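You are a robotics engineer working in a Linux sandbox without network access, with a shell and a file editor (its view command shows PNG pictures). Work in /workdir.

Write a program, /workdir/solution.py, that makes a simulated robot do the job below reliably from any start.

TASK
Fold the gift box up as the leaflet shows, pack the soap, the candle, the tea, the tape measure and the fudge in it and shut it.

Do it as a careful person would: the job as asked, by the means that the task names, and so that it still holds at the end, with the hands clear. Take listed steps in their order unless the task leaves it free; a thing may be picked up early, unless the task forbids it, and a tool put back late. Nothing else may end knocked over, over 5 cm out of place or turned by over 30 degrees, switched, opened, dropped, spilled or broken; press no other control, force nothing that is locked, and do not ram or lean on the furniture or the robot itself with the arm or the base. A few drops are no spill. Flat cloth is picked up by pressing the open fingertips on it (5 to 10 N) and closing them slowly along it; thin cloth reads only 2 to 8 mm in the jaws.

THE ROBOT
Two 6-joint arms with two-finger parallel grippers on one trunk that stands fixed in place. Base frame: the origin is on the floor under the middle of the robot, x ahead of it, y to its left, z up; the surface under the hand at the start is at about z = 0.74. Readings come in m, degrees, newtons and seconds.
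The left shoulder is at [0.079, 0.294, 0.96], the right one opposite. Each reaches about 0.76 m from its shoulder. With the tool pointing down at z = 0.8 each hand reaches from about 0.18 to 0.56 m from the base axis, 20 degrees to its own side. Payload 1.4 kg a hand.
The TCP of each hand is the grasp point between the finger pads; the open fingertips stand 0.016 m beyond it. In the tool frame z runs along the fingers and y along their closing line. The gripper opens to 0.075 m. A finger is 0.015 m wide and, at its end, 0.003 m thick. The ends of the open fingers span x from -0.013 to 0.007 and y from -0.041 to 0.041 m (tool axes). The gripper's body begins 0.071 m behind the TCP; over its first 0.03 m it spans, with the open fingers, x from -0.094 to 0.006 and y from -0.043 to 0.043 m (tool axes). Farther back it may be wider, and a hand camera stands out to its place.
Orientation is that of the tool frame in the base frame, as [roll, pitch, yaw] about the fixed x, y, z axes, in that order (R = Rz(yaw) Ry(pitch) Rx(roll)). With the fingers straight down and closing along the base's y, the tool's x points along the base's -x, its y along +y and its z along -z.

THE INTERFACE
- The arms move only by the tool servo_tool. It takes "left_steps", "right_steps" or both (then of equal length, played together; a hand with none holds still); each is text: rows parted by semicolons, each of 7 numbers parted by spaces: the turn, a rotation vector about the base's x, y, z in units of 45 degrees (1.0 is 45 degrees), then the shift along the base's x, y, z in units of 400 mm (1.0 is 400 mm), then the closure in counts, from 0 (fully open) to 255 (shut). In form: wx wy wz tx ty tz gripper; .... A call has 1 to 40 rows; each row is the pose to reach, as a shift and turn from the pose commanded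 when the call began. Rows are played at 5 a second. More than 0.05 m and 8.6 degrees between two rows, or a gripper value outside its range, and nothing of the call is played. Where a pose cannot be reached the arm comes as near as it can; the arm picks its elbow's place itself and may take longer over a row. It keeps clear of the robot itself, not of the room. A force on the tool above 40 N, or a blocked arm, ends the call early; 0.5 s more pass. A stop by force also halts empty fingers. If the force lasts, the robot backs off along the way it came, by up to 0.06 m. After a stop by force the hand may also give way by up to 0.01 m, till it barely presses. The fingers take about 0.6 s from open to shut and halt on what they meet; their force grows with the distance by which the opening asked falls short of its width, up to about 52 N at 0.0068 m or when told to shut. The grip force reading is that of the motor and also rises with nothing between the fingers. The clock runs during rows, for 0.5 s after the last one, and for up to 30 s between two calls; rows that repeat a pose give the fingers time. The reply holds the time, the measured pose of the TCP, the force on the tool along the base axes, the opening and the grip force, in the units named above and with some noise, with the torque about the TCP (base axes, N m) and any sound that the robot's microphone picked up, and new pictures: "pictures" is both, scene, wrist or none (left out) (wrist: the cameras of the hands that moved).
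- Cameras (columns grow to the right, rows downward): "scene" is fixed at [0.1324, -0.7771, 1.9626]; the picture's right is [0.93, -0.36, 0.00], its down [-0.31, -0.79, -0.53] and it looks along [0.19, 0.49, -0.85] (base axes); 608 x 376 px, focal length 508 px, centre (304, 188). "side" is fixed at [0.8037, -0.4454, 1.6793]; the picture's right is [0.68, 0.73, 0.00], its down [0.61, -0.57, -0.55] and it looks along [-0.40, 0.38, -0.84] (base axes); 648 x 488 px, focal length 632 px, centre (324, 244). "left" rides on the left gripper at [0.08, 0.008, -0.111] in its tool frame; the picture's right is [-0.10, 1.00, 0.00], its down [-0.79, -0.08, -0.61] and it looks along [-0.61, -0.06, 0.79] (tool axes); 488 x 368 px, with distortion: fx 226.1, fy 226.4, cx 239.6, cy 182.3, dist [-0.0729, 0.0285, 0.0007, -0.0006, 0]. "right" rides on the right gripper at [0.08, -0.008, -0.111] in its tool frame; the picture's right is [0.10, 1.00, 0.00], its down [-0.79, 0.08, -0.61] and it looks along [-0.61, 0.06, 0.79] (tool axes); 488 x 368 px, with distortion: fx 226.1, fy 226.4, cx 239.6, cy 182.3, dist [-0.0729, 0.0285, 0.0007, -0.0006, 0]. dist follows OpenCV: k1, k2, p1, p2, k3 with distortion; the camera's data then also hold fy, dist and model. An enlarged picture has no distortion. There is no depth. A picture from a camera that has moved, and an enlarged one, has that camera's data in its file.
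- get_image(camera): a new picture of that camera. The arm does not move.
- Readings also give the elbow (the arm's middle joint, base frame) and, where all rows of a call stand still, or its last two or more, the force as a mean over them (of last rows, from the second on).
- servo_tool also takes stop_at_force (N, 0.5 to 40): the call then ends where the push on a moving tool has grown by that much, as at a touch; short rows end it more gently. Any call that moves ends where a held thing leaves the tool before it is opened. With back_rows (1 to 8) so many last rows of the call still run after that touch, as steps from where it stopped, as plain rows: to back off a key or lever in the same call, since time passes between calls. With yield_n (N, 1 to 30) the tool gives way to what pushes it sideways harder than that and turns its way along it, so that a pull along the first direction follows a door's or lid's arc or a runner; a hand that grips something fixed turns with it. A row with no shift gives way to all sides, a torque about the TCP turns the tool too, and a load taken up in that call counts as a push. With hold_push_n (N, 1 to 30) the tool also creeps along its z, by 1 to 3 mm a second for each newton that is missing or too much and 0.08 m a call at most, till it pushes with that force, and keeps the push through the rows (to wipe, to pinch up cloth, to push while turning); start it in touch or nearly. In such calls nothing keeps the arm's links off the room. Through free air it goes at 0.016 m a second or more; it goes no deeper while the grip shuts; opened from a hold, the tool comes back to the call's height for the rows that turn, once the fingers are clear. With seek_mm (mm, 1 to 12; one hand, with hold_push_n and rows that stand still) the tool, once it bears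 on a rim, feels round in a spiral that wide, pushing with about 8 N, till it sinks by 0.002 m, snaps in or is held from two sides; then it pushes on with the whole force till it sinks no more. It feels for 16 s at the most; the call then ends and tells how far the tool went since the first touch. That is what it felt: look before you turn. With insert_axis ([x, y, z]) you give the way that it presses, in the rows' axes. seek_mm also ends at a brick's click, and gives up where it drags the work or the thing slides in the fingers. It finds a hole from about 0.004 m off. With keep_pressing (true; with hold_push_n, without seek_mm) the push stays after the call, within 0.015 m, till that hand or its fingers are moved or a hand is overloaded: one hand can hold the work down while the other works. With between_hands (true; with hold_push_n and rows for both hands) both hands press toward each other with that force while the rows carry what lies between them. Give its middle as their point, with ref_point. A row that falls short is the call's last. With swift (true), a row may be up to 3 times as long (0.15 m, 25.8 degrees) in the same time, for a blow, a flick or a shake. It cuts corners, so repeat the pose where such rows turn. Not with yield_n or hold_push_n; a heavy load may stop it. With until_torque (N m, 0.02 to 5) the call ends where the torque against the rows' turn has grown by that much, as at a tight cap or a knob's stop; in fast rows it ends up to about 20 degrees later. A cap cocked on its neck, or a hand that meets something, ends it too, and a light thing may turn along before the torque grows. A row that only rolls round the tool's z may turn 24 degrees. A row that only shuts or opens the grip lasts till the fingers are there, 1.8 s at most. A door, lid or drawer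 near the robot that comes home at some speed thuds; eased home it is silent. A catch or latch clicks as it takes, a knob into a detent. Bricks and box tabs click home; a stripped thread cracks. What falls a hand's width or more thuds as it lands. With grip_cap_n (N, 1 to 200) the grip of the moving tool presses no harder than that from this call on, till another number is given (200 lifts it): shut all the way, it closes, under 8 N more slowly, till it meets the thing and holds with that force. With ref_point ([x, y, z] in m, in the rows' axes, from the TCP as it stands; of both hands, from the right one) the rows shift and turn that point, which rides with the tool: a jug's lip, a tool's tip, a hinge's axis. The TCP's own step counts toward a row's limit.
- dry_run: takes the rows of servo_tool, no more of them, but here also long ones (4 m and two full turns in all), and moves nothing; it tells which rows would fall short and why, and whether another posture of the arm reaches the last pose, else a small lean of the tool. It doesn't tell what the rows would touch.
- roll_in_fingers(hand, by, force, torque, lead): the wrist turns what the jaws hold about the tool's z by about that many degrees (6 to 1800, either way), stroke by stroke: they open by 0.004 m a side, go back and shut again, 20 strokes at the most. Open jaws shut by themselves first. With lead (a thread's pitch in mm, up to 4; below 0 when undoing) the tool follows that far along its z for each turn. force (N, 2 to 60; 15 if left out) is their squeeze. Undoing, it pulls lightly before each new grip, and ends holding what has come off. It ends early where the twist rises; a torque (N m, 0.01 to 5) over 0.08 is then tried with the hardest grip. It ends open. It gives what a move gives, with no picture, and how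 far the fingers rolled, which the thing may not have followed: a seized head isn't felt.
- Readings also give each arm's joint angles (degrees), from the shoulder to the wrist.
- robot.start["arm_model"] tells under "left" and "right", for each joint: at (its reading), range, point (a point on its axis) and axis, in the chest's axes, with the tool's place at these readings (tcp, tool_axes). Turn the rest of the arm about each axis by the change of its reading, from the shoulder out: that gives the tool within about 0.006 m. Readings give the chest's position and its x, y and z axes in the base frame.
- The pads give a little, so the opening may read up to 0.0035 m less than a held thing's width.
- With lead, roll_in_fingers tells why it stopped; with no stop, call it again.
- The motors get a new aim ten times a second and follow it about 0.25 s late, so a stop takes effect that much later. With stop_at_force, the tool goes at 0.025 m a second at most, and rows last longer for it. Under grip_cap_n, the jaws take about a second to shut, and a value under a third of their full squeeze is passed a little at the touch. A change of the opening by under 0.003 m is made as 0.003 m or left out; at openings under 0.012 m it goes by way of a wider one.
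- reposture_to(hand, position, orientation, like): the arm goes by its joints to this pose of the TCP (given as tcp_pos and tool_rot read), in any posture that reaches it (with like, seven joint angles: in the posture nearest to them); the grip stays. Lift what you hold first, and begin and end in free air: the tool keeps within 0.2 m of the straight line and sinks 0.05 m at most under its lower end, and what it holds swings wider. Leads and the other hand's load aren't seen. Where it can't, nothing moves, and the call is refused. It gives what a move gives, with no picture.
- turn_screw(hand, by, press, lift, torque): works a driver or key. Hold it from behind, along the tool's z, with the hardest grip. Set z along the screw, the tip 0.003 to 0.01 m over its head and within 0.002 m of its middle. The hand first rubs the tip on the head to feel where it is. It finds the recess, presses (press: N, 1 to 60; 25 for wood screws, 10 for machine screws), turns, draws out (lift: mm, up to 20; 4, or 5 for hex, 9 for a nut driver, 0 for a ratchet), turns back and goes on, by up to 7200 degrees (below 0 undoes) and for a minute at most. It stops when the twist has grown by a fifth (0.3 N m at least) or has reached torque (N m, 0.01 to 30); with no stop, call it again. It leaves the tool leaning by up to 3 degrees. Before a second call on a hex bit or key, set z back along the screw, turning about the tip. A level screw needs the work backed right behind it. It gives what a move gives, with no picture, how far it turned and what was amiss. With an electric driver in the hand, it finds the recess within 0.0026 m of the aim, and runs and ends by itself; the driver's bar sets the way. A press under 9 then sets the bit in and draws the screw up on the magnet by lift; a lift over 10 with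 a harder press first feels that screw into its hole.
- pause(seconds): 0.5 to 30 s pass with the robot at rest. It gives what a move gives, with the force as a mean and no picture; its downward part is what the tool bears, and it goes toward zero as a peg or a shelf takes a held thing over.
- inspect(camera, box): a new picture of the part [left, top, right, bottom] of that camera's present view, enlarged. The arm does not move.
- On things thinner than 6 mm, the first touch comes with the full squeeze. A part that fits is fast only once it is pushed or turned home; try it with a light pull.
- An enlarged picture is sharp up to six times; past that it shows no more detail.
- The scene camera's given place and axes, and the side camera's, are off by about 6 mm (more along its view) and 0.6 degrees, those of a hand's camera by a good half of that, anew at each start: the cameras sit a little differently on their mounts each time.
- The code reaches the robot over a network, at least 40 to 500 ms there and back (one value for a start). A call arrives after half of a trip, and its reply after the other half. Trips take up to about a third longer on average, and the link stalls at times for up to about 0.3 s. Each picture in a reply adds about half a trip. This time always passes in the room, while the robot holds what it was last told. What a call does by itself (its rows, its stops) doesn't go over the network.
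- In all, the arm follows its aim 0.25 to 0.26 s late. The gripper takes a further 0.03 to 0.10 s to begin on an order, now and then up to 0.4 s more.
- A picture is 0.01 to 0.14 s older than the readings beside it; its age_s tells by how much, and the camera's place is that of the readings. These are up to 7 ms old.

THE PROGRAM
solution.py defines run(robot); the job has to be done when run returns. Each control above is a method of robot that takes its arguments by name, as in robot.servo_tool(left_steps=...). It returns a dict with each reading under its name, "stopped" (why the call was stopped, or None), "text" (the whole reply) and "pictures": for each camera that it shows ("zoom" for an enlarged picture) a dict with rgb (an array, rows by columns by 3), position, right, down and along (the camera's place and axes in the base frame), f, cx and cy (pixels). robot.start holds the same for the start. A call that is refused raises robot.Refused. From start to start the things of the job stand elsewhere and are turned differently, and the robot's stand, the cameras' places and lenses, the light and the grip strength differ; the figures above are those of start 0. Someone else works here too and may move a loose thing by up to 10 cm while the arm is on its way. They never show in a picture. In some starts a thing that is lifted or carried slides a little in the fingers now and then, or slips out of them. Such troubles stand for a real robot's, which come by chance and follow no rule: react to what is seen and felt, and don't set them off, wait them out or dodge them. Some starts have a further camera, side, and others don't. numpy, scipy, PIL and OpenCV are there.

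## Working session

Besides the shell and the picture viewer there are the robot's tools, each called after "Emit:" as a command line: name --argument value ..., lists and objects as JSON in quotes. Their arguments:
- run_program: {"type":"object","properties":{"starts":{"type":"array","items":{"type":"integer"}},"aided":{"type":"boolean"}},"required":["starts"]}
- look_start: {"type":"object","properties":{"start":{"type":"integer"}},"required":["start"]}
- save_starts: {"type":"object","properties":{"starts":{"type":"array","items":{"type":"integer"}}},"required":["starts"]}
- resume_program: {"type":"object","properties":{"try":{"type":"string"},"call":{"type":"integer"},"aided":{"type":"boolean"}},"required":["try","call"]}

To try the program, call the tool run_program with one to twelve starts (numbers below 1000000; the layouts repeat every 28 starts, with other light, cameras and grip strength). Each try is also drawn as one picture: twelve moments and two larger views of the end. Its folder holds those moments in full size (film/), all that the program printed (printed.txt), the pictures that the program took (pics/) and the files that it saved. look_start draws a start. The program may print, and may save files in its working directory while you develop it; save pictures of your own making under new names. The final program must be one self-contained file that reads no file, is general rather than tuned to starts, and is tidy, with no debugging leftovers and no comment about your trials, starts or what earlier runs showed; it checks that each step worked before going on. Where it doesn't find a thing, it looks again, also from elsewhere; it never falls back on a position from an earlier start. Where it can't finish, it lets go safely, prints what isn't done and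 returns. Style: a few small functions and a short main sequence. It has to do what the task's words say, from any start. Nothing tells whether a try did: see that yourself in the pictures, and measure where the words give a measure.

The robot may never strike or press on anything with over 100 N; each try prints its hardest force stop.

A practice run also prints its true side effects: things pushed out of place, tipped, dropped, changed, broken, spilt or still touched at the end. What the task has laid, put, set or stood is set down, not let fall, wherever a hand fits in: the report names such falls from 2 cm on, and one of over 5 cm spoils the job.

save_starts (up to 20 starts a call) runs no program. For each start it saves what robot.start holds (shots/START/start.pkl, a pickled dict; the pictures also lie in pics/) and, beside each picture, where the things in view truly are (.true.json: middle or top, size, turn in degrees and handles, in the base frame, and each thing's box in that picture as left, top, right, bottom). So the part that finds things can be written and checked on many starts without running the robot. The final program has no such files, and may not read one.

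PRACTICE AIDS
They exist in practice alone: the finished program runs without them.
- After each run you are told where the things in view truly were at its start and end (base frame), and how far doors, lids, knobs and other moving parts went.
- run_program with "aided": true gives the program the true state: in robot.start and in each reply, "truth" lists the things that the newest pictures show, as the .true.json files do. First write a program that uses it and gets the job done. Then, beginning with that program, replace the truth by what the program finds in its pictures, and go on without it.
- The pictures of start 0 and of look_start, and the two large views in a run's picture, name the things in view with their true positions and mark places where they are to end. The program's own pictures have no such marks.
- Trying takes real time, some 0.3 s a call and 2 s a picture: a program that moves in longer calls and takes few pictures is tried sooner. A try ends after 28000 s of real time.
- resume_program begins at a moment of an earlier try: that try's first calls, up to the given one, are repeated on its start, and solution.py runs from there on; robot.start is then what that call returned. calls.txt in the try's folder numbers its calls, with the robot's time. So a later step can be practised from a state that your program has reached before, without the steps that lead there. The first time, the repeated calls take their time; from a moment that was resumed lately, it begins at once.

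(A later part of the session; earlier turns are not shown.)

```bash
cd /workdir; cat dev/rig.py dev/plan.py dev/fold.py
```

```text
# ---------------------------------------------------------------- moving the soft arms

STIFFNESS = np.array([80., 80, 80, 10, 10, 10])
PLAY = np.radians([.15, .06, 0, .05, .11, .15])
SAG = np.radians([0, .06, .05, .7, 1., 0])
DROOP = np.radians([0, .1, .25, 0, 0, 0])
FREE = np.zeros(6)
WIDE = .075


class Trouble(Exception):
    """A step did not go as it should."""


class Slipped(Trouble):
    """What lay between the jaws has left them."""


def down(force):
    return np.array([0, 0, -force, 0, 0, 0.])


def wrench(T, *forces):
    """Forces, as pairs of point and force, summed up about the fingertips."""
    return sum(np.r_[f, np.cross(p - T[:3, 3], f)] for p, f in forces)


def giving(hand, q, push):
    """How far the joints give under a push, and what part that is of the most that the robot lets them trail."""
    J = jacobian(hand, q)
    give = push @ J / STIFFNESS
    lag = (J @ give[..., None])[..., 0]
    return give, np.maximum(norm(lag[..., :3]) / .108, norm(lag[..., 3:]) / .31)


class Arm:
    """One arm. Poses are those of the fingertips, in a frame whose z = 0 is the table top."""

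    def __init__(self, hand, reading):
        self.hand, self.width = hand, WIDE
        self.stand, self.offset = shift(z=-.74), np.zeros(6)
        self.q = joints(hand, reading)
        self.restart(fk(hand, self.q))

    def restart(self, sent):
        self.aim, self.sent = self.q.copy(), sent
        self.way = self.lead = self.push = self.trim = FREE
        self.goal = self.tip()

    def place(self, q):
        return self.stand @ fk(self.hand, q + self.offset) @ TIP

    def solve(self, T):
        return ik(self.hand, inv(self.stand) @ T @ inv(TIP)) - self.offset

    def correct(self, stand, offset):
        q, self.stand, self.offset = self.solve(self.goal), stand, offset
        self.goal = self.place(q)

    def bent(self):
        return self.q - PLAY * self.way + SAG * (gravity_torque(self.hand, self.q) - self.push @ jacobian(self.hand, self.q))

    def pressing(self, T, push):
        """Pushes that build up to the one given: the fingertips first sink straight in, so that they do not skid."""
        J = jacobian(self.hand, self.solve(T))
        sinking = np.linalg.solve(J / STIFFNESS @ J.T + 1e-7 * np.eye(6), down(.007))
        return [sinking / 2, sinking, *np.linspace(sinking, push, 5), push]

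    def tip(self):
        return self.place(self.bent())

    def command(self, T, push):
        """The pose to ask for, so that the joints, which trail and give, get to T and push so hard there."""
        q = self.solve(T)
        weight = gravity_torque(self.hand, q)
        q = q - SAG * weight + self.trim
        moves = abs(q - self.aim) > .001
        friction = np.radians([.26, .15 + .13 * abs(weight[1]), .95, .75, .62, .48])
        self.way = np.where(moves, np.sign(q - self.aim), self.way)
        self.lead = self.lead + np.clip(self.way - self.lead, *(np.array([-1, 1]) * (.7 if push.any() else 2)))
        self.aim, self.goal, self.push = np.where(moves, q, self.aim), T, push
        give, strain = giving(self.hand, self.aim, push)
        return fk(self.hand, np.clip(self.aim + self.lead * (friction + PLAY) - DROOP + give / max(1, strain), *LIMITS))

    def row(self, T, width):
        step = np.r_[rotvec(T[:3, :3] @ self.sent[:3, :3].T) / (np.pi / 4), (T - self.sent)[:3, 3] / .4]
        return ' '.join('%.5f' % v for v in step) + ' %d' % round(255 * np.clip(1 - width / WIDE, 0, 1))


class Rig:
    def __init__(self, robot):
        self.robot, self.now, self.clicks = robot, robot.start, 0
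        self.arms = {hand: Arm(hand, self.now) for hand in SIDE}

    def take(self, reading):
        self.now = reading
        self.clicks += ''.join(re.findall('heard:.*', reading['text'])).count('click')
        for hand, arm in self.arms.items():
            arm.q = joints(hand, reading)

    def wait(self, seconds):
        self.take(self.robot.pause(seconds=seconds))

    def opening(self, hand):
        return self.now[hand + '_grip_width']

    def force(self, hand):
        return np.array(self.now[hand + '_wrist_force'])

    def play(self, hand, path, **options):
        self.play_together({hand: path}, **options)

    def play_together(self, paths, **options):
        """One row for each (pose, opening, push) of the paths; rows that are too long are split."""
        arms = [self.arms[hand] for hand in paths]
        rows, last = [], [arm.sent for arm in arms]
        for steps in zip(*paths.values()):
            asked = [arm.command(T, push) for arm, (T, _, push) in zip(arms, steps)]
            n = 1 + int(np.max([apart(A, B) / (.048, .145) for A, B in zip(last, asked)]))
            rows += [[(between(A, B, (k + 1) / n), step[1]) for A, B, step in zip(last, asked, steps)] for k in range(n)]
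            last = asked
        for k in range(0, len(rows), 40):
            self.send(dict(zip(arms, zip(*rows[k:k + 40]))), options if k + 40 >= len(rows) else {})

    def send(self, rows, options):
        steps = {arm.hand + '_steps': '; '.join(arm.row(*row) for row in rows[arm]) for arm in rows}
        try:
            self.take(self.robot.servo_tool(**steps, **options))
        except self.robot.Refused as refusal:
            for arm in rows:
                arm.restart(arm.sent)
            raise Trouble(str(refusal))
        short = re.search(r'as far as the arm can: row (\d+)', self.now['text'])
        for arm, own in rows.items():
            arm.sent, arm.width = own[int(short[1]) - 1 if short else -1]
        if 'now the measured one' in self.now['text']:
            for arm in self.arms.values():
                arm.restart(fk(arm.hand, arm.q))
        if self.now['stopped'] or short and int(short[1]) < len(own):
            for arm in rows:
                arm.restart(arm.sent)
            raise (Slipped if 'left the tool' in self.now['text'] else Trouble)(self.now['stopped'] or 'a move fell short')

    def line(self, hand, *stops, step=.03, width=None, push=FREE, hold=0):
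        """The path that leads straight from one pose to the next."""
        arm, path = self.arms[hand], []
        for A, B in zip((arm.goal,) + stops, stops):
            n = 1 + int((apart(A, B) / (step, min(.12, step * 12))).max())
            path += [(between(A, B, (k + 1) / n), arm.width if width is None else width, push) for k in range(n)]
        return path + path[-1:] * hold

    def move(self, hand, *stops, **how):
        self.play(hand, self.line(hand, *stops, **how))

    def settle(self, hand):
        """In free air, take out what the joints still lack of the goal."""
        arm = self.arms[hand]
        for _ in range(2):
            if (apart(arm.tip(), arm.goal) < (.0012, .012)).all():
                break
            lack = arm.solve(arm.goal) - arm.bent()
            arm.trim = arm.trim + np.where(abs(lack) > .0015, np.clip(lack, -.02, .02), 0)
            self.play(hand, [(arm.goal, arm.width, FREE)] * 2)

    def press(self, hand, T, push):
        """Set the fingertips down from just above a pose, and push there."""
        arm = self.arms[hand]
        self.play(hand, self.line(hand, T, step=.004) + [(T, arm.width, p) for p in arm.pressing(T, push)])

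    def plant(self, hand, T, push):
        """Press on a spot. If the fingertips come down beside it, lift them and allow for that."""
        arm = self.arms[hand]
        self.press(hand, T, push)
        for _ in range(2):
            miss = (T - arm.tip())[:2, 3]
            if norm(miss) > .0045:
                log('  skid', I_(miss * 1000))
                self.play(hand, [(T, arm.width, p) for p in arm.pressing(T, push)[::-2]] + [(shift(z=.009) @ T, arm.width, FREE)])
                arm.trim = arm.trim + arm.solve(shift(*.8 * miss) @ T) - arm.solve(T)
                self.grip(hand, arm.width, 2)
                self.press(hand, T, push)

    def grip(self, hand, width, rows=3, **options):
        arm = self.arms[hand]
        self.play(hand, [(arm.goal, width, arm.push)] * rows, **options)


# ---------------------------------------------------------------- what is in the way

BODY = np.array([[[-.2, 0, .79], [.179, .435, .885]], [[-.2, .235, .8], [.122, .365, 1.06]], [[-.2, 0, .8], [.125, .06, 2]]])
SAFE = .085
TUCKED = np.radians([0, -10, 10, -20, 0, 0])


def hand_blocks(width):
    """The hand behind its fingertips, as blocks in their frame: slices of the wedge-shaped fingers, the body, the motor and the camera."""
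    d, half = np.linspace(.021, .086, 6), max(.043, width / 2 + .033)
    wedge = np.stack([vec(-.003 - .9 * d, -width / 2 - .002 - .36 * d, -d), vec(.006, width / 2 + .002 + .36 * d, .013 - d)], 1)
    return np.r_[wedge, [[(-.095, -half, -.116), (.006, half, -.086)], [(-.076, -.031, -.215), (-.014, .031, -.116)], [(.06, -.024, -.155), (.108, .024, -.115)]]]


def hand_points(width):
    return np.array([corner for block in hand_blocks(width)[[1, 3, 6, 7, 8]] for corner in itertools.product(*block.T)])


def outside(P, block):
    return norm(np.maximum(np.maximum(block[0] - P, P - block[1]), 0))


def arm_points(arm, q, width, as_read=False):
    """Balls that stand for the fingertips, the hand and the arm up to its elbow: centres and radii."""
    F = frames(arm.hand, q) if as_read else [arm.stand @ T for T in frames(arm.hand, q + arm.offset)]
    hand = apply(F[5] @ FLANGE @ TIP, np.vstack([[(0, width / 2, -.01), (0, -width / 2, -.01)], hand_points(width)]))
    links = [apply(F[4], [(0, 0, 0), (.05, 0, 0), (0, 0, .074)]), apply(F[2], [(.18, 0, .06), (.1, 0, .06), (0, 0, 0)])]
    return np.concatenate([hand] + links, -2), np.r_[np.zeros(hand.shape[-2]), .04, .038, .05, .045, .045, .05]


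def off_leaflet(job, P):
    u, v, z = np.moveaxis(apply(inv(job.leaflet), P), -1, 0)
    return np.maximum(abs(u) - .22, .3 * z - v)


def off_things(job, P):
    """How far points lie from the things on the table, where they are low enough to meet them."""
    gap = np.ones(P.shape[:-1])
    for name, T in job.things.items():
        gap = np.minimum(gap, norm(P[..., :2] - T[:2, 3]) - THINGS[name].radius)
    return np.where(P[..., 2] < .026, gap, 1)


def off_body(arm, q):
    """How far the arm keeps from the robot's board, shoulders and pole."""
    P, r = arm_points(arm, q, WIDE, True)
    P[..., 1] = abs(P[..., 1])
    return np.min([(outside(P, block) - r).min(-1) for block in BODY], 0)


def room(job, hand, q, width):
    """How far the arm keeps from the robot and the leaflet; below 0 too where it meets the table or a thing."""
    P, r = arm_points(job.arms[hand], q, width)
    gap = (off_leaflet(job, P) - .015 - r).min(-1)
    near = (P[..., 0] - r).min(-1) < BODY[0, 1, 0] + .06
    gap[near] = np.minimum(gap[near], off_body(job.arms[hand], q[near]))
    gap[gap <= 0] = -1
    return np.where(((P[..., 2] - r)[..., 2:].min(-1) < .002) | (off_things(job, P[..., 2:-6, :]).min(-1) < 0), -1, gap)


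def between_arms(job, q):
    (A, ra), (B, rb) = (arm_points(job.arms[hand], q[hand], job.arms[hand].width) for hand in SIDE)
    squares = (A * A).sum(-1)[..., :, None] + (B * B).sum(-1)[..., None, :] - 2 * A @ np.swapaxes(B, -1, -2)
    return (np.sqrt(abs(squares)) - ra[:, None] - rb).min((-1, -2))


def ease(job, hand, T, width=.03, force=0):
    """How freely the arm takes these poses and presses down there: the degrees left to its joints, or 2 mm of room for each."""
    q = job.arms[hand].solve(T)
    score = leeway(q)
    able = score > 0
    score[able] = np.minimum(score[able], room(job, hand, q[able], width) / .002 + 4)
    if force:
        give, strain = giving(hand, q[able], down(force))
        score[able] = np.min([score[able], leeway(q[able] + give) + 2, 60 * (1.1 - strain), off_body(job.arms[hand], q[able] + give) / .001], 0)
    return score


def clear_of_box(T, width, points):
    P = apply(inv(T), points)
    return min(outside(P, block).min() for block in hand_blocks(width))


def travel(job, hand, T, width=None, height=SAFE):
    """Go by the joints to a pose in free air, high over the table on the way and tucked in if need be."""
    arm = job.arms[hand]
    start, end = arm.solve(arm.goal), arm.solve(T)
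    width, height = arm.width if width is None else width, max(height, rim(job.angles)[:, 2].max() + .012)
    routes = []
    for via in ([], [np.r_[(start[0] + end[0]) / 2, TUCKED[1:]]], [np.r_[start[0], TUCKED[1:]], np.r_[end[0], TUCKED[1:]]]):
        stops = [start] + via + [end]
        Q = np.vstack([start] + [np.linspace(a, b, 2 + int(abs(b - a).max() / .1))[1:] for a, b in zip(stops, stops[1:])])
        for _ in range(12):
            P, r = arm_points(arm, Q, WIDE)
            Q[(P[..., 2] - r).min(-1) < height, 1] -= .025
        other = job.arms[OTHER[hand]]
        over_table = np.minimum(job.ends[1] - P[..., 1] - r, P[..., 1] - r - job.ends[0]).min(-1) + .04
        gap = np.min([room(job, hand, Q, WIDE), between_arms(job, {hand: Q, other.hand: other.q}) - .02, over_table], 0)
        routes.append((min(gap.min(), gap[0], gap[-1], .03) - min(gap[0], gap[-1], .03) - .002 * len(via), Q))
    Q = max(routes, key=lambda route: route[0])[1]
    arm.trim = FREE
    job.play(hand, [(P, width, FREE) for P in arm.place(Q)] + [(T, width, FREE)])


def out_of_sight(arm, eye):
    """The swing to its side at which the tucked arm hides the least of the table from a camera."""
    swings = SIDE[arm.hand] * np.radians(np.arange(60, 121, 15))
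    P, r = arm_points(arm, vec(swings, *TUCKED[1:]), WIDE)
    rays = vec(*np.meshgrid(np.linspace(.25, .6, 8), np.linspace(-.3, .3, 13)), 0).reshape(-1, 1, 1, 3) - eye
    hidden = (norm(np.cross(rays, P - eye)) / norm(rays) < r + .02).any(-1).mean(0)
    return swings[np.argmin(hidden + .1 * abs(swings))]


def rest_pose(job, hand):
    return job.arms[hand].place(np.r_[job.aside[hand], TUCKED[1:]])


def resting(job, hand):
    return apart(rest_pose(job, hand), job.arms[hand].goal)[0] < .025


def rest(job, hand):
    if job.arms[hand].push.any():
        back_off(job, hand)
    if not resting(job, hand):
        travel(job, hand, rest_pose(job, hand))


def back_off(job, hand, width=None, by=0.):
    """Let off any push, open the jaws so far, draw them back and lift them over the box."""
    arm = job.arms[hand]
    width = arm.width if width is None else np.clip(job.opening(hand) + .015, width, WIDE)
    easing = [(arm.goal, arm.width, arm.push * part) for part in (.6, .3, 0)] + [(arm.goal, width, FREE)]
    out = arm.goal @ shift(z=-by)
    above = shift(z=max(0, .07 - out[2, 3] + width / 2 * abs(out[2, 1]))) @ out
    job.play(hand, easing + job.line(hand, out, above, step=.015, width=width), grip_cap_n=200)


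def lift_hands(job):
    """After trouble: let go, and draw the hands away from whatever they touch."""
    for hand, arm in job.arms.items():
        for _ in range(2 * (not resting(job, hand))):
            with contextlib.suppress(Trouble):
                back_off(job, hand, 0, .05 * (arm.goal[2, 3] > .065))
                break


@contextlib.contextmanager
def attempt(job, hand, turned=(), slid=.008):
    """Try a move on the box. If the robot is stopped in it, lift the hands clear. Then see what it did, and count it if it did nothing."""
    before, done = dict(job.angles), not turned
    try:
        yield
    except Trouble as trouble:
        log('trying again:', str(trouble)[:60])
        done = False
        lift_hands(job)
    look_at_box(job, hand, {name: before[name] for name in turned}, slid)
    job.mishaps = 0 if done or any(job.angles[name] > before[name] + 2 for name in turned) else job.mishaps + 1


def bearing(hand, p):
    d = p - SHOULDER[hand]
    return np.degrees(np.arctan2(d[..., 1], d[..., 0]))


def upright(hand, p, least=0., most=35, steady=False):
    """Fingers down on points p, leaning back toward the shoulder as far as the reach asks for; if steady, alike along a track."""
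    lean = np.clip((norm((p - SHOULDER[hand])[..., :2]) - .43 + .5 * p[..., 2]) * 250, least, most)
    return pose(p) @ spin('z', bearing(hand, p)) @ spin('y', -(lean.max(0) if steady else lean)) @ DOWN


# ---------------------------------------------------------------- where to have the box for a step


class Way:
    """One way to do a step: a hand, its key poses for any box poses, the box's points that need the table under them,
    and the ways in which the other hand might hold the box meanwhile."""

    def __init__(self, hand, poses, width=.03, cost=0., rests=(BALANCE,), forces=(), holds=(), **how):
        self.hand, self.width, self.cost, self.rests, self.forces, self.holds = hand, width, cost, rests, forces, holds
        self.poses = poses if callable(poses) else lambda B: B[..., None, :, :] @ poses
        self.__dict__.update(how)

    def score(self, job, B):
        able = np.flatnonzero(apply(B, self.rests)[..., 0].min(-1) > job.edge + .025)
        T = self.poses(B[able])
        for k in range(T.shape[1]):
            reached = leeway(job.arms[self.hand].solve(T[:, k])) > 0
            able, T = able[reached], T[reached]
        score = np.full(len(B), -99.)
        if len(able):
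            eases = [ease(job, self.hand, P, self.width, force) for P, force in itertools.zip_longest(np.moveaxis(T, 1, 0), self.forces)]
            score[able] = np.where(np.min(eases, 0) > 0, np.min(eases, 0).clip(max=20) - self.cost, -99)
        able = score > -99
        if self.holds and able.any():
            score[able] = np.minimum(score[able], np.max([self.beside(job, hold, B[able]) for hold in self.holds], 0))
        return score

    def beside(self, job, hold, B):
        """How well a hold of the other hand goes with this way."""
        score = hold.score(job, B)
        able = score > -99
        gap = between_arms(job, {way.hand: job.arms[way.hand].solve(way.poses(B[able])[:, :n]) for way, n in ((self, None), (hold, 1))}).min(-1)
        score[able] = np.where(gap > .012, np.minimum(score[able], (gap - .012) / .002), -99)
        return score


def imagined(job, **angles):
    """The job as it will be when these creases are folded."""
    job = copy.copy(job)
    job.angles = {**job.angles, **angles}
    return job


def best(job, ways):
    if not ways:
        raise Trouble('no way to do the next step')
    scores = [way.score(job, job.box[None])[0] for way in ways]
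    return ways[np.argmax(scores + RANDOM.uniform(0, 2 * job.mishaps, len(ways)) * np.greater(scores, 2))], max(scores)


def on_the_way(A, B, n=8, part=1):
    """Box poses from A to each of B, turning about the box's balance point."""
    t = np.linspace(0, part, n + 1)
    a, b = apply(A, BALANCE), apply(B, BALANCE)[..., None, :]
    p = a + t[:, None] * (b - a)
    return planar(p[..., 0], p[..., 1], heading(A) + t * wrap(heading(B) - heading(A))[..., None]) @ shift(y=-BALANCE[1])


def lies_well(job, B):
    P = apply(B, rim(job.angles, .06))
    return ((apply(B, BALANCE)[..., 0] > job.edge + .045) & (off_leaflet(job, P).min(-1) > .03)
            & (off_things(job, P * (1, 1, 0)).min(-1) > .015) & (P[..., 0].min(-1) > .08) & (P[..., 1].min(-1) > job.ends[0]) & (P[..., 1].max(-1) < job.ends[1]))


def in_both_hands_reach(job, B):
    base, lid = apply(B, (0, 0, 0)), apply(B, (0, .227, 0))
    return (norm((base - SHOULDER[job.front])[..., :2]) < .61) & (norm((lid - SHOULDER[OTHER[job.front]])[..., :2]) < .63) & (lid[..., 0] > job.edge + .01)


def find_spot(job, steps):
    """The box pose near the present one that suits all these steps best, as do the poses round it, and how well."""
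    x, y, turn = np.meshgrid(job.edge + np.arange(.04, .33, .018), np.arange(-.3, .31, .025), job.square + np.arange(-80, 81, 8))
    B = planar(x.ravel(), y.ravel(), turn.ravel()) @ shift(y=-BALANCE[1])
    grips = wall_grips(job)
    score = np.where(True if grips else in_both_hands_reach(job, B), np.full(len(B), 12.), -99)
    score[score > 0] -= 99 * ~lies_well(job, B[score > 0])
    for ways in steps + [grips] * bool(grips):
        top = np.full(len(B), -99.)
        for way in sorted(ways, key=lambda way: way.cost):
            left = (score > 0) & (top < np.minimum(score, 20 - way.cost))
            top[left] = np.maximum(top[left], way.score(job, B[left]))
        score = np.minimum(score, top)
    around = minimum_filter(score.clip(-3).reshape(x.shape), footprint=generate_binary_structure(3, 1)).ravel()
    score = np.where(score > 0, (score + around) / 2, -99)
    far = norm(apply(B, BALANCE) - apply(job.box, BALANCE)) + abs(wrap(heading(B) - heading(job.box))) * .003
    top = np.argsort(20 * far - score)[:200]
    k = top[np.argmax((score - 20 * far)[top] - 50 * ~lies_well(job, on_the_way(job.box, B[top])[:, 3:]).all(-1))]
    return B[k], score[k]


# ---------------------------------------------------------------- folding a panel up between the fingers

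BEND = {'RS': 162, 'LS': 162, 'IW': 45, 'RLW': 167, 'LLW': 167, 'LF': 124}
STANDS = {'RS': 85, 'LS': 85, 'IW': 4.5, 'RLW': 87, 'LLW': 87, 'LF': 52}


def unit(degrees):
    return np.array([0, np.cos(np.radians(degrees)), np.sin(np.radians(degrees))])


def tilt(job, name):
    return job.angles[name] + job.angles['WT'] * (name == 'IW')


def tilted(name, angle):
    """The angles of the creases that bend when a panel is tilted so far; the inner wall has two."""
    return {'WT': angle / 2, 'IW': angle / 2} if name == 'IW' else {name: angle}


class Straddle:
    """The hand astride a crease, closing across it. Points are in the crease's frame, with y outward and z up."""

    def __init__(self, job, name, along, flip, slant):
        self.name = name
        self.crease = folded({**job.angles, **tilted(name, 0)})[next(iter(tilted(name, 0)))] @ shift(along)
        self.turn = spin('z', 90 - 90 * flip) @ spin('y', -slant)

    def edge(self, angle):
        """The lower corner of the panel's free edge."""
        return (self.name == 'IW') * WIDTH['WT'] * unit(angle / 2) + WIDTH[self.name] * unit(angle) + CARD / 2 * unit(angle - 90)

    def jaws(self, B, inner, lean, opening, *forces):
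        """Pose, opening and push, given the inner fingertip's place and the lean toward the inside."""
        H = B @ self.crease
        T = H @ pose(inner + opening / 2 * unit(lean) + (0, 0, .003 * max(0, unit(lean)[2]))) @ spin('x', 180 + lean) @ self.turn
        return T, opening, FREE + wrench(T, *((apply(H, p), H[:3, :3] @ f) for p, f in forces))


class Stroke(Straddle):
    """One fingertip holds the card down inside a crease, while the other finger brings the panel up and over.

    The panel's edge cannot slide on the pad until it stands steeply to the closing line, so at first the
    hand rolls with it. A flat panel thus rises only a little; the next stroke gets farther round it."""

    def __init__(self, job, name, along, flip, slant, most):
        super().__init__(job, name, along, flip, slant)
        self.start, self.force = tilt(job, name), 23
        self.flat = self.edge(self.start)[2] < .0045
        free = WIDE - self.edge(self.start)[1]
        self.most = min(most, 30 if self.flat else 90)
        self.plan(max(.012, free / 2 - .002) if self.flat else np.clip(free - .008, .012, WIDTH[name] + .008))

    def plan(self, inside):
        """The panel's angles and the hand's leans, with the inner fingertip so far inside the crease."""
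        self.inner, self.steps, most, width = np.array([0, -inside, CARD / 2]), [], self.most, WIDTH[self.name]
        grip = 0 if self.flat else (self.edge(self.start) - self.inner)[2]
        for angle in np.arange(self.start, BEND[self.name] + 1.75, 3.5):
            span, over = self.edge(angle) - self.inner, .8 * width * unit(angle) + CARD / 2 * unit(angle - 90) - self.inner
            rolling = np.degrees(np.arctan2(span[2], span[1]) - np.arcsin(min(1, grip / norm(span))))
            if (rolling > most + 1 and angle - most < 58) or (angle - 90 > most and (inside * unit(most)[2] < .019 or inside < width * unit(180 - angle)[1] + .005)):
                break
            lean = min(most, max(rolling, angle - 85))
            self.steps.append((angle, lean if angle < 130 else min(lean, np.degrees(np.arctan2(over[2], over[1])))))

    def touch(self, angle, lean):
        """Where the outer finger meets the panel."""
        beyond = (self.edge(angle) - self.inner) @ unit(lean + 90) / (unit(angle) @ unit(lean + 90))
        return self.edge(angle) - unit(angle) * (beyond if angle - 90 > lean else 0)

    def row(self, B, angle, lean, opening=None, part=1):
        outer, bend = self.touch(angle, lean), min(1, (angle - self.start) / 12)
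        lift = CREASE / norm(outer) * bend * unit(angle + 90)
        return self.jaws(B, self.inner, lean, opening or (outer - self.inner) @ unit(lean), (outer, lift), (self.inner, (0, -4 * bend, -part * self.force) - lift))


def strokes(job, name):
    ways, card = [], rim(job.angles, .01, without=[name, 'IW', 'WT'])
    span = {'RS': .045, 'LS': .045, 'IW': 0}.get(name, .03)
    for along, flip, slant, most in itertools.product({-span, 0, span}, (1, -1), (-24, -12, 0, 12, 24), (38, 30)):
        stroke = Stroke(job, name, along, flip, slant, most)
        steepest = max(stroke.steps, key=lambda step: step[::-1])
        first, last = (stroke.row(np.eye(4), *step, WIDE)[0] for step in (stroke.steps[0], steepest))
        keys = np.array([first, stroke.row(np.eye(4), *steepest)[0], shift(z=.06) @ first, last @ shift(z=-.04)])
        gap = min(clear_of_box(T, width, card) for T, width in zip(keys, (WIDE, .03, WIDE, WIDE)))
        if gap > 0:
            cost = abs(along) * 30 + (slant / 12) ** 2 + (38 - most) * .5 + 500 * max(0, .006 - gap)
            rests = apply(stroke.crease, [stroke.inner, stroke.edge(0) * stroke.flat])
            ways += [Way(hand, keys, .07, cost, rests, [21, 15], stroke=stroke) for hand in SIDE]
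    return ways


def close_on_edge(job, hand, stroke):
    """Come down astride the crease and close on the panel's edge. A low panel stops the jaws, which tells where the inner finger stands."""
    first, low = stroke.steps[0], stroke.start < 27
    T, _, push = stroke.row(job.box, first[0], -1 * stroke.flat, WIDE)
    travel(job, hand, shift(z=.07) @ T, WIDE, height=.06)
    job.move(hand, shift(z=.009) @ T, step=.012)
    job.settle(hand)
    job.plant(hand, T, push)
    note(job, 'pressed %s inside %.0f to %.0f lean %.0f' % (stroke.name, -1000 * stroke.inner[1], *stroke.steps[-1]))
    stroke.force -= np.clip(job.force(hand)[2] - 26, 0, 5)
    span, push = stroke.row(job.box, *first)[1], push * stroke.force / 23
    rows = [(T, width, push) if stroke.flat else stroke.row(job.box, *first, width) for width in np.linspace(WIDE, span, 5)]
    rows += [(rows[-1][0], span - (.014 if low else .006), rows[-1][2])] * (5 if low else 2)
    job.play(hand, rows, grip_cap_n=18 if stroke.flat else 14 if stroke.steps[-1][0] < 135 else 20)
    note(job, 'closed')
    if job.opening(hand) < span - .011:
        raise Trouble('the finger missed the edge')
    if low and not stroke.flat:
        stroke.plan(max(.01, job.opening(hand) + .001 - span - stroke.inner[1]))


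def make_stroke(job, hand, stroke):
    rest(job, OTHER[hand])
    close_on_edge(job, hand, stroke)
    rows, tight = [stroke.row(job.box, *step) for step in stroke.steps], .014 if stroke.flat else .003
    job.angles.update(tilted(stroke.name, .6 * (stroke.steps[-1][0] - (24 if stroke.name == 'IW' else 12))))
    job.play(hand, [(T, width - tight, push) for T, width, push in rows[1:] + rows[-1:] * 4])
    note(job, 'top')
    steepest = max(stroke.steps, key=lambda step: step[::-1])
    opening = np.r_[np.arange(stroke.row(job.box, *steepest)[1], WIDE, .004), WIDE]
    job.play(hand, rows[:stroke.steps.index(steepest):-2] + [stroke.row(job.box, *steepest, width, .87) for width in opening])
    back_off(job, hand, WIDE, .04)


def fold_panel(job, name):
    whole = 0
    for _ in range(18):
        if tilt(job, name) > STANDS[name] * (.95 if whole > 1 else 1):
            return
        way, = arrange(job, lambda: [strokes(job, name)], lambda: [strokes(imagined(job, **{name: 45}), name)] * (name != 'IW'))
        with attempt(job, way.hand, [name]):
            make_stroke(job, way.hand, way.stroke)
            whole += way.stroke.steps[-1][0] > BEND[name] - 4
    raise Trouble('the panel %s does not stay up' % name)


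def fold_up(job, *names):
    """Fold these panels up, the handiest first."""
    names = list(names)
    while names:
        names.sort(key=lambda name: best(job, strokes(job, name))[1])
        fold_panel(job, names.pop())
```

```bash
cd /workdir; cat dev/box.py dev/tray.py dev/look.py
```

```text
# ---------------------------------------------------------------- the box


def mirrored(points):
    return [(-x, y) for x, y in points[::-1]]


def both(*points):
    return list(points) + mirrored(points)


# The flat blank in mm, x to the box's right and y toward the lid: parent, hinge, outward heading, outline.
PANELS = {
    'base': (None, (0, 0), 90, both((86.5, -91.7), (86.5, 91.6))),
    'FW': ('base', (0, -91.7), -90, both((88, -140.5), (88, -91.7))),
    'WT': ('FW', (0, -140.5), -90, both((85, -147.4), (87, -140.5))),
    'IW': ('WT', (0, -147.4), -90, both((32, -196), (33, -199), (64, -199), (65, -196), (81, -196), (84.5, -147.4))),
    'BW': ('base', (0, 91.6), 90, both((88, 91.6), (88, 140.7))),
    'LID': ('BW', (0, 140.7), 90, both((82, 140.7), (82, 313.6))),
    'LF': ('LID', (0, 313.6), 90, both((78, 313.6), (66, 354))),
    'RS': ('base', (86.5, 0), 0, [(86.5, -90), (135.6, -90), (135.6, 90), (86.5, 90)]),
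    'RFE': ('RS', (112, -88), -90, [(90, -150), (124, -150), (134, -130), (134, -88), (90, -88)]),
    'RBE': ('RS', (112, 88), 90, [(90, 88), (134, 88), (134, 125), (124, 146), (90, 146)]),
    'RLW': ('LID', (82, 242), 0, [(82, 147), (96, 152), (110, 168), (122, 192), (122, 292), (82, 308)]),
}
PANELS.update({'L' + name[1:]: (parent.replace('RS', 'LS'), (-x, y), 180 - way, mirrored(shape))
               for name, (parent, (x, y), way, shape) in PANELS.items() if name[0] == 'R'})
CARD = .003
HINGES = {name: planar(x / 1000, y / 1000, way - 90) @ shift(z=CARD / 2) for name, (_, (x, y), way, _) in PANELS.items()}
SHAPES = {name: apply(inv(HINGES[name]), vec(*np.transpose(p[3]) / 1000, CARD / 2)) for name, p in PANELS.items()}
WIDTH = dict({name: shape[:, 1].max() for name, shape in SHAPES.items()}, IW=.0486)
BALANCE = (0, .062, 0)
CREASE = .29


def folded(angles):
    """Each panel's frame in the box's: on its crease, x along that, y out along the panel, z to its inside."""
    out = {'base': HINGES['base']}
    for name, (parent, *_) in list(PANELS.items())[1:]:
        out[name] = out[parent] @ inv(HINGES[parent]) @ HINGES[name] @ spin('x', angles[name])
    return out


def along_edges(shape, step):
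    return np.vstack([np.linspace(a, b, 1 + int(norm(b - a) / step), endpoint=False) for a, b in zip(shape, np.roll(shape, -1, 0))])


def rim(angles, step=.02, without=()):
    """Points along the edges of all panels."""
    return np.vstack([apply(T, along_edges(SHAPES[name], step)) for name, T in folded(angles).items() if name not in without])


# ---------------------------------------------------------------- ears and front wall: one hand works, one holds the box down


WALL = -.088
BEND.update(RFE=161, LFE=161, RBE=164, LBE=164)
STANDS.update(RFE=84, LFE=84, RBE=86, LBE=86)


def pins(hand, places):
    def way(x, y):
        poses = lambda B: upright(hand, apply(B, [(x, y, CARD), (x, y, .07)]), 4, 14)
        return Way(hand, poses, .06, abs(x) * 40, [(x, y, 0)], [14])
    return [way(x, y) for x, y in places]


def pin(job, work, poses, force):
    """Hold the box down with the other hand's fingertips, as far from the working hand as need be."""
    def worth(way):
        T = way.poses(job.box)[0]
        gap = min(clear_of_box(T, way.width, apply(poses, hand_points(.05)).reshape(-1, 3)), clear_of_box(poses, .05, apply(T, hand_points(way.width))))
        return min(work.beside(job, way, job.box[None])[0], 12) - 400 * max(0, .05 - gap), gap
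    way = max(work.holds, key=worth)
    T, above = way.poses(job.box)
    note(job, 'pin at %s: %s' % (way.rests, np.round(worth(way), 3)))
    rest(job, work.hand)
    travel(job, way.hand, above, way.width)
    job.move(way.hand, shift(z=.01) @ T, step=.02)
    job.press(way.hand, T, down(force))


def ear_hold(job, name, flip, angles):
    """Poses that hold an ear by its faces from above, its side wall upright. A hand that bulges toward the crease keeps farther off."""
    E = np.array([folded({**job.angles, PANELS[name][0]: 90, name: angle})[name] for angle in angles])
    along, height, slant = (.044, .025, 0) if flip > 0 else (.05, .029, -12)
    return planar(*apply(E, (0, along, 0))[:, :2].T, np.degrees(np.arctan2(flip * E[:, 1, 1], flip * E[:, 0, 1]))) @ shift(z=height) @ spin('y', slant) @ DOWN


def ear_turns(job, name):
    hand = job.front if name[1] == 'F' else OTHER[job.front]
    places = itertools.product((-.03, .03), (.17, .22) if name[1] == 'F' else (-.045,) if job.angles['FW'] > 10 else (-.17,))
    ways, holds = [], pins(OTHER[hand], places)
    for flip in (1, -1) if job.angles[name] < 60 else (1,):
        T = ear_hold(job, name, flip, np.r_[np.linspace(job.angles[name], BEND[name], 4), 90])
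        ways.append(Way(hand, np.r_[T, shift(z=.045) @ T[[0, -1]]], .03, 1.5 * (1 - flip), holds=holds, flip=flip))
    return ways


def turn_ear(job, name, way):
    hand = way.hand
    T = job.box @ ear_hold(job, name, way.flip, np.r_[np.arange(job.angles[name], BEND[name], 6), [BEND[name]] * 10, np.linspace(BEND[name], 96, 10)])
    pin(job, way, T, 14)
    seen, stood = (apply(job.box @ folded({**job.angles, **side})[name], (0, .044, 0)) for side in ({}, {PANELS[name][0]: 90}))
    over = shift(*2 * (seen - stood)[:2]) @ T[0]
    travel(job, hand, shift(z=.05) @ over, .065)
    job.move(hand, over, step=.015)
    job.play(hand, [(between(over, T[0], t), .065 * (1 - t), FREE) for t in (.2, .4, .6, .8, 1, 1)], grip_cap_n=20)
    job.grip(hand, 0, 4)
    note(job, 'holds %s flip %d' % (name, way.flip))
    if job.opening(hand) < .001:
        raise Trouble('the ear is not between the fingers')
    job.play(hand, [(P, 0, FREE) for P in T[:-10]]); note(job, 'top')
    job.angles[name] = 88
    job.play(hand, [(P, 0, FREE) for P in T[-10:]])
    back_off(job, hand, .035)
    back_off(job, OTHER[hand])


def fold_ear(job, name, later):
    for turns in range(5):
        if job.angles[name] > STANDS[name] - 2 * max(0, turns - 1):
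            return
        way, = arrange(job, lambda: [ear_turns(job, name)], lambda: [ear_turns(job, other) for other in later])
        with attempt(job, way.hand, [name]):
            turn_ear(job, name, way)
    raise Trouble('the ear %s does not stay in' % name)


def fold_ears(job):
    for name, *later in (('RFE', 'LFE'), ('LFE',), ('RBE', 'LBE'), ('LBE',)):
        fold_ear(job, name, later)


# Front wall's angle, fold, place on the inner wall, hand's lean, gap to the front wall, push of the inner finger and of the outer one.
ROLL = [(90, 22, .03, -20, .03, 8, 0), (90, 45, .028, -20, .03, 9, 0), (89, 65, .028, -20, .03, 9, 0), (84, 82, .028, -20, .028, 9.5, -1),
        (82, 98, .028, -19, .02, 10, -1), (82, 112, .029, -16, .007, 10, 0), (83, 126, .031, -12, 0, 10, 3), (84, 140, .033, -8, 0, 9, 6),
        (86, 150, .036, -5, 0, 9, 9)]


def begun(job):
    return job.angles['FW'] > 30 or tilt(job, 'IW') > 45


class Front(Straddle):
    """The hand across the front wall, which rises together with the inner wall as one long flap."""

    REACH = WIDTH['FW'] + WIDTH['WT'] + WIDTH['IW']

    def __init__(self, job, flip, slant):
        super().__init__(job, 'FW', 0, flip, slant)
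        self.wall, self.fold = (job.angles['FW'], min(tilt(job, 'IW'), 130)) if begun(job) else (45, 11)

    def by_outer(self, B, outer, lean, opening, force=(0, 0, 0)):
        return self.jaws(B, outer - opening * unit(lean), lean, opening, (outer, force))

    def lifting(self, B):
        """The outer finger slips under the flap's edge and carries it up."""
        rows = [self.by_outer(B, vec(0, self.REACH + .014, z), -35, .05) for z in (.06, .04, .025, .012, .006, .002)]
        rows += [self.by_outer(B, vec(0, self.REACH + y, 0), -35, .05, (0, -2, -3)) for y in np.arange(.014, -.009, -.0025)]
        for angle in np.arange(2, 89, 3.5):
            radius, lean, opening, thrust = (np.interp(angle, (0, 40, 88), v) for v in ((.096, .086, .084), (-35, -30, -15), (.05, .04, .03), (4, 2, 0)))
            rows.append(self.by_outer(B, radius * unit(angle), lean, opening, 3 * min(1, angle / 12) * unit(angle + 90) - thrust * unit(angle)))
        return rows + rows[-1:] * 2 + [self.by_outer(B, radius * unit(angle), -15, .03) for radius, angle in ((.09, 70), (.1, 55), (.12, 50), (.14, 50))]

    def wiping(self, B, wall, fold, along, lean, gap, press, inward):
        """The inner fingertip presses on the inner wall, so far along it, and the outer one keeps a gap from the front wall or backs it."""
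        out = unit(wall - 90)
        inner = WIDTH['FW'] * unit(wall) + WIDTH['WT'] * unit(wall + min(.8 * fold, 80)) + along * unit(wall + fold) + CARD / 2 * unit(wall + fold - 90)
        opening = (CARD / 2 + gap - inner @ out) / (unit(lean) @ out)
        return self.jaws(B, inner, lean, opening, (inner, press * unit(wall + 90 + fold)), (inner + opening * unit(lean), -inward * out))

    def rolling(self, B):
        """The wall's top bends first, till it lies on the ears, then the inner wall. A roll that has sprung open is first stood up by the outer finger."""
        if self.fold < 50:
            keys = [(self.wall - 24, self.fold, .032, -20, .03, 0, 0), (self.wall + 12, self.fold, .03, -20, .03, 2, 0), (90, self.fold, .03, -20, .03, 3, 0)]
            rows, keys = [], keys + [key for key in ROLL if key[1] > self.fold]
        else:
            rows = [self.by_outer(B, .04 * unit(angle) + CARD / 2 * unit(angle - 90), np.interp(angle, (50, 90), (-35, -22)), WIDE, 4 * ramp(angle, self.wall, 90) * unit(angle + 90))
                    for angle in np.arange(self.wall - 22, 91, 4)]
            keys = [(90, self.fold - 20, .03, -22, 0, 0, 4)] + [(*key[:4], 0, key[5], max(3, key[6])) for key in ROLL if key[1] > self.fold]
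        rows += [self.wiping(B, *key) for a, b in zip(keys, keys[1:]) for key in np.linspace(a, b, 4, endpoint=False)] + [self.wiping(B, *keys[-1])]
        return [(rows[0][0] @ shift(z=-back), *rows[0][1:]) for back in (.07, .045, .02)] + rows

    def pinching(self, B, *keys):
        """Upright fingers on both sides of the rolled wall, for each opening, height and push down."""
        rows = [self.by_outer(B, vec(0, CARD / 2, height), 0, max(width, .011), (0, -3, -downward)) for width, height, downward in keys]
        return [(T, key[0], push) for (T, _, push), key in zip(rows, keys)]


def front_rolls(job):
    ways, holds = [], []
    for yaw, slant in ((0, -15), (180, 15), (0, 0), (180, 0), (270, 0)):
        T = shift(0, .025, CARD) @ spin('y', slant) @ spin('x', -26 if slant or yaw == 270 else -16) @ spin('z', yaw) @ DOWN
        holds.append(Way(OTHER[job.front], np.array([T, shift(z=.07) @ T]), 0, 0 if slant else 3, [(0, .025, 0)], [18]))
    for flip, slant in itertools.product((1, -1), (-15, 0, 15)):
        front = Front(job, flip, slant)
        rows = front.pinching(np.eye(4), (.02, .004, 0)) + front.rolling(np.eye(4))[::-1] + ([] if begun(job) else front.lifting(np.eye(4)))
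        ways.append(Way(job.front, np.array([row[0] for row in rows[::6]]), .05, abs(slant) * .2, [(0, -.085, 0), (0, -.21, 0)], [14], holds, front=front))
    return ways


def roll_front(job, way):
    """Roll the inner wall over till its tabs meet the floor, then pinch it at its foot, which brings the tabs over their slots."""
    hand, other, front = way.hand, job.arms[OTHER[way.hand]], way.front
    lifting, rolling = front.lifting(job.box), front.rolling(job.box)
    pin(job, way, np.array([row[0] for row in lifting + rolling]), 18)
    pinned = other.goal, other.width, other.push

    def work(rows, cap):
        with contextlib.suppress(Slipped):
            job.play_together({hand: rows, other.hand: [pinned] * len(rows)}, grip_cap_n=cap)
        note(job, 'rolling')

    if not begun(job):
        travel(job, hand, lifting[0][0], lifting[0][1], height=.06)
        job.play(hand, lifting); note(job, 'let go')
        job.angles.update(tilted('IW', 12), FW=44)
    travel(job, hand, rolling[0][0], rolling[0][1], height=.08)
    job.play(hand, rolling[:-24], grip_cap_n=14); note(job, 'rolled')
    job.angles.update(tilted('IW', 93), FW=50)
    for k in range(-24, 0, 4):
        work(rolling[k:][:4] + [rolling[k + 3]], 14)
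    for _ in range(3):
        work(front.pinching(job.box, *((.031, .005, force) for force in (4, 8, 12, 16, 16, 16))), 200)
        work(front.pinching(job.box, *((width, .005, 1) for width in (.026, .02, .014, 0, 0, 0, 0, 0))), 200)
        if job.opening(hand) < .013:
            break
    if not .0065 < job.opening(hand) < .013:
        raise Trouble('the front wall is not between the fingers')
    job.angles.update(tilted('IW', 178), FW=89, RS=89, LS=89, RFE=90, LFE=90)
    work(front.pinching(job.box, *[(.013, .02, 0)] * 4, *[(.0085, .02, 0)] * 3, *[(.0085, .01, 8)] * 3, *[(.0085, .008, 14)] * 3), 40)
    back_off(job, hand, .03)
    back_off(job, other.hand)


def wall_presses(job):
    ways = []
    for hand, yaw, slant in itertools.product(SIDE, (90, 270), (-10, 0, 10)):
        T = shift(0, WALL + .001, .052) @ spin('y', slant) @ spin('z', yaw) @ DOWN
        ways.append(Way(hand, np.array([T, shift(z=.03) @ T]), 0, abs(slant) * .2, [(0, WALL, 0)], [22]))
    return ways


def seat_front(job, way):
    T, above = way.poses(job.box)
    rest(job, OTHER[way.hand])
    travel(job, way.hand, above, 0, height=.08)
    job.move(way.hand, shift(z=.012) @ T, step=.01)
    job.settle(way.hand)
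    job.press(way.hand, T, down(26)); note(job, 'seated')
    back_off(job, way.hand)


def lock_front(job):
    for _ in range(6):
        if job.clicks:
            break
        if tilt(job, 'IW') < 160:
            if not begun(job):
                fold_panel(job, 'IW')
            way, = arrange(job, lambda: [front_rolls(job)])
            with attempt(job, way.hand, ['FW', 'IW']):
                roll_front(job, way)
        else:
            way, = arrange(job, lambda: [wall_presses(job)])
            with attempt(job, way.hand, ['FW', 'IW']):
                seat_front(job, way)
    if job.clicks:
        job.angles.update(FW=90, WT=90, IW=90)
    if tilt(job, 'IW') < 170:
        raise Trouble('the inner wall does not click in')


# ---------------------------------------------------------------- looking


def picture(job, camera, about=None):
    """A new view from a camera; of the scene camera, enlarged round these points if any are given."""
    if about is None:
        shot = job.robot.get_image(camera=camera)['pictures'][camera]
    else:
        uv = job.scene.project(job.sight.camera(job.scene), about)
        corners = np.clip([uv.min(0) - 12, uv.max(0) + 12], 0, job.scene.size).ravel()
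        shot = job.robot.inspect(camera=camera, box=[int(v) for v in corners])['pictures']['zoom']
    if camera not in job.gains:
        job.gains[camera] = white_balance(shot['rgb'])
    view = View(camera, shot, job.gains[camera])
    if camera in SIDE:
        view.q = ik(camera, view.given @ inv(job.sight.mounts[camera])) + job.arms[camera].bent() - job.arms[camera].q
    keep_view(job, view, shot)
    return view


def swing_arms(job, swings):
    """Swing both arms, tucked up high, to these angles of their first joints."""
    job.play_together({hand: [(T, WIDE, FREE) for T in arm.place(np.linspace(arm.solve(arm.goal), np.r_[swings[hand], np.radians([0, -8, -6, 0, 0])], 7))]
                       for hand, arm in job.arms.items()})


def calibrate(job, view):
    """Learn from a view of the flat blank how the arm and the camera are off. If the blank has been moved, it is sought anew."""
    sight = job.sight
    before = sight.x.copy(), sight.P.copy()
    for lost in (False, True):
        if lost:
            sight.x[BOX] = search_box(sight, [view], (.15, .15, 40))[0]
            sight.loosen(BOX, (.02, .02, 3))
        fits, belied = sight.absorb(view).sum(1)
        log('  cal', view.camera, fits, belied, sight.x[BOX], 'wob', np.round(sight.x[WOBBLE] * 1000, 1))
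        if belied <= .15 * fits:
            break
        sight.x, sight.P = before[0].copy(), before[1].copy()
    job.box = planar(*sight.x[BOX])
    for hand, arm in job.arms.items():
        arm.correct(stand_pose(sight.x), sight.x[OFFSET[hand]].copy())


def viewpoints(job, hand, view, count=6):
    """Hand poses, as unlike each other as can be, from which the camera sees much of the blank's edge."""
    arm, n = job.arms[hand], 3000
    p = apply(job.box, BALANCE) + RANDOM.uniform((-.3, -.35, .085), (.1, .35, .17), (n, 3))
    T = upright(hand, p) @ spin('x', RANDOM.uniform(-30, 30, n)) @ spin('y', RANDOM.uniform(-25, 25, n)) @ spin('z', RANDOM.uniform(-100, 100, n))
    T = T[ease(job, hand, T, WIDE) > 9]
    uv = view.project(T @ inv(TIP) @ job.sight.mounts[hand], apply(job.box, rim(job.angles))[panel_at(rim(job.angles) * 1.04) < 0])
    shown = ((uv > 10) & (uv < (478, 165))).all(-1).sum(-1)
    T = T[shown >= .55 * shown.max()]
    q, chosen = arm.solve(T), [0]
    for _ in range(count):
        chosen.append(norm((q[:, None] - q[chosen]) * (1.5, 2, 2, 1.5, 1.5, 1)).min(1).argmax())
    chosen, here = chosen[1:], arm.q
    while chosen:
        k = chosen.pop(abs(q[chosen] - here).max(1).argmin())
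        here = q[k]
        yield T[k]


def look_round(job, aside=0):
    """Views of the whole table: from both hands, high up, and from the scene camera with the arms out of its way."""
    views = []
    for degrees in (5, -32, 45):
        swing_arms(job, {hand: np.radians(side * (degrees + aside)) for hand, side in SIDE.items()})
        views += [picture(job, hand) for hand in SIDE]
    swing_arms(job, job.aside)
    job.scene = picture(job, 'scene')
    return [job.scene] + views


def search_table(job, name, views=()):
    """Find a thing anywhere on the table: in these views, else in new ones, from other places each time."""
    for aside in (0, 12, 24):
        T, fit = search_thing(job, views or look_round(job, aside), name, job.edge + np.arange(-.02, .65, .004), np.arange(*job.ends, .004))
        log('  found', name, I_(T[:2, 3] * 1000), '%.0f fit %.2f' % (heading(T), fit))
        if fit > .4:
            return T
        views = ()
    raise Trouble('the %s is nowhere to be seen' % name)


def survey(job):
    """Find the blank, the table, the leaflet and the things, and calibrate both arms on the blank."""
    sight, views = job.sight, look_round(job, 10 * job.mishaps)
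    sight.x[BOX] = find_blank(sight, views[:5])
    for view in views[:5]:
        calibrate(job, view)
    for hand in SIDE:
        job.edge, job.ends = find_table(sight, views[1:])
        job.leaflet, _ = find_leaflet(sight, views[1:5], job.edge)
        own = [view for view in views if view.camera == hand]
        for T in viewpoints(job, hand, own[0]):
            with contextlib.suppress(Trouble):
                travel(job, hand, T)
            own.append(picture(job, hand))
            calibrate(job, own[-1])
        sight.absorb_tips(own)
        rest(job, hand)
    calibrate(job, picture(job, 'scene', apply(job.box, rim(job.angles))))
    sight.x[WOBBLE] = 0
    job.things = {name: search_table(job, name, views) for name in THINGS}
    job.square = 180 if abs(heading(job.box)) > 90 else 0
    job.front = 'left' if job.square else 'right'


def look_at_box(job, hand, turned=(), slid=.008):
    """See where the box is and how it is folded, after a move that was to turn these panels and may have slid it so far.
    If it does not look as it should, the arms go out of the way and it is sought farther round."""
    sight, found = job.sight, []
    for far in (slid, .07):
        about = apply(job.box, rim(job.angles)) + np.multiply([[(-1, -1, 0)], [(-1, 1, 0)], [(1, -1, 0)], [(1, 1, 0)]], far)
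        views = [picture(job, 'scene', about.reshape(-1, 3)), picture(job, hand)]
        sight.expect(job.box, job.angles, min(far, .02))
        if far > .01:
            sight.x[BOX] = search_box(sight, views[:1], (2 * far, 2 * far, 10 + 400 * far))[0]
        fits, belied = sight.follow(views, turned)
        found.append((fits - 3 * belied, sight.x[BOX].tolist(), sight.x[ANGLES].tolist()))
        job.seen = belied < .2 * fits and fits > 60
        if job.seen:
            break
        log('  unsure', fits, belied)
        for own in SIDE:
            rest(job, own)
    sight.x[WOBBLE] = 0
    _, place, angles = max(found)
    job.box = planar(*place)
    job.angles.update(zip(NAMES, angles), WT=angles[NAMES.index('IW')])


def look_for(job, name, hand):
    """See where a thing is now. True if the hand could stay where it is, False if the thing had to be sought from all round."""
    before, near = job.things[name], np.arange(-.14, .14, .004)
    views = [picture(job, hand)]
    if job.arms[hand].goal[2, 2] > -.9:
        views.append(picture(job, 'scene', apply(before, THINGS[name].outline(.11))))
    T, fit = search_thing(job, views, name, before[0, 3] + near, before[1, 3] + near)
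    log('  sees %.2f' % fit)
    if fit < .55:
        for own in SIDE:
            rest(job, own)
        T = search_table(job, name)
    job.things[name] = planar(*T[:2, 3], heading(before) + wrap(heading(T) - heading(before), THINGS[name].alike) * (THINGS[name].alike > 15))
    return fit >= .55
```

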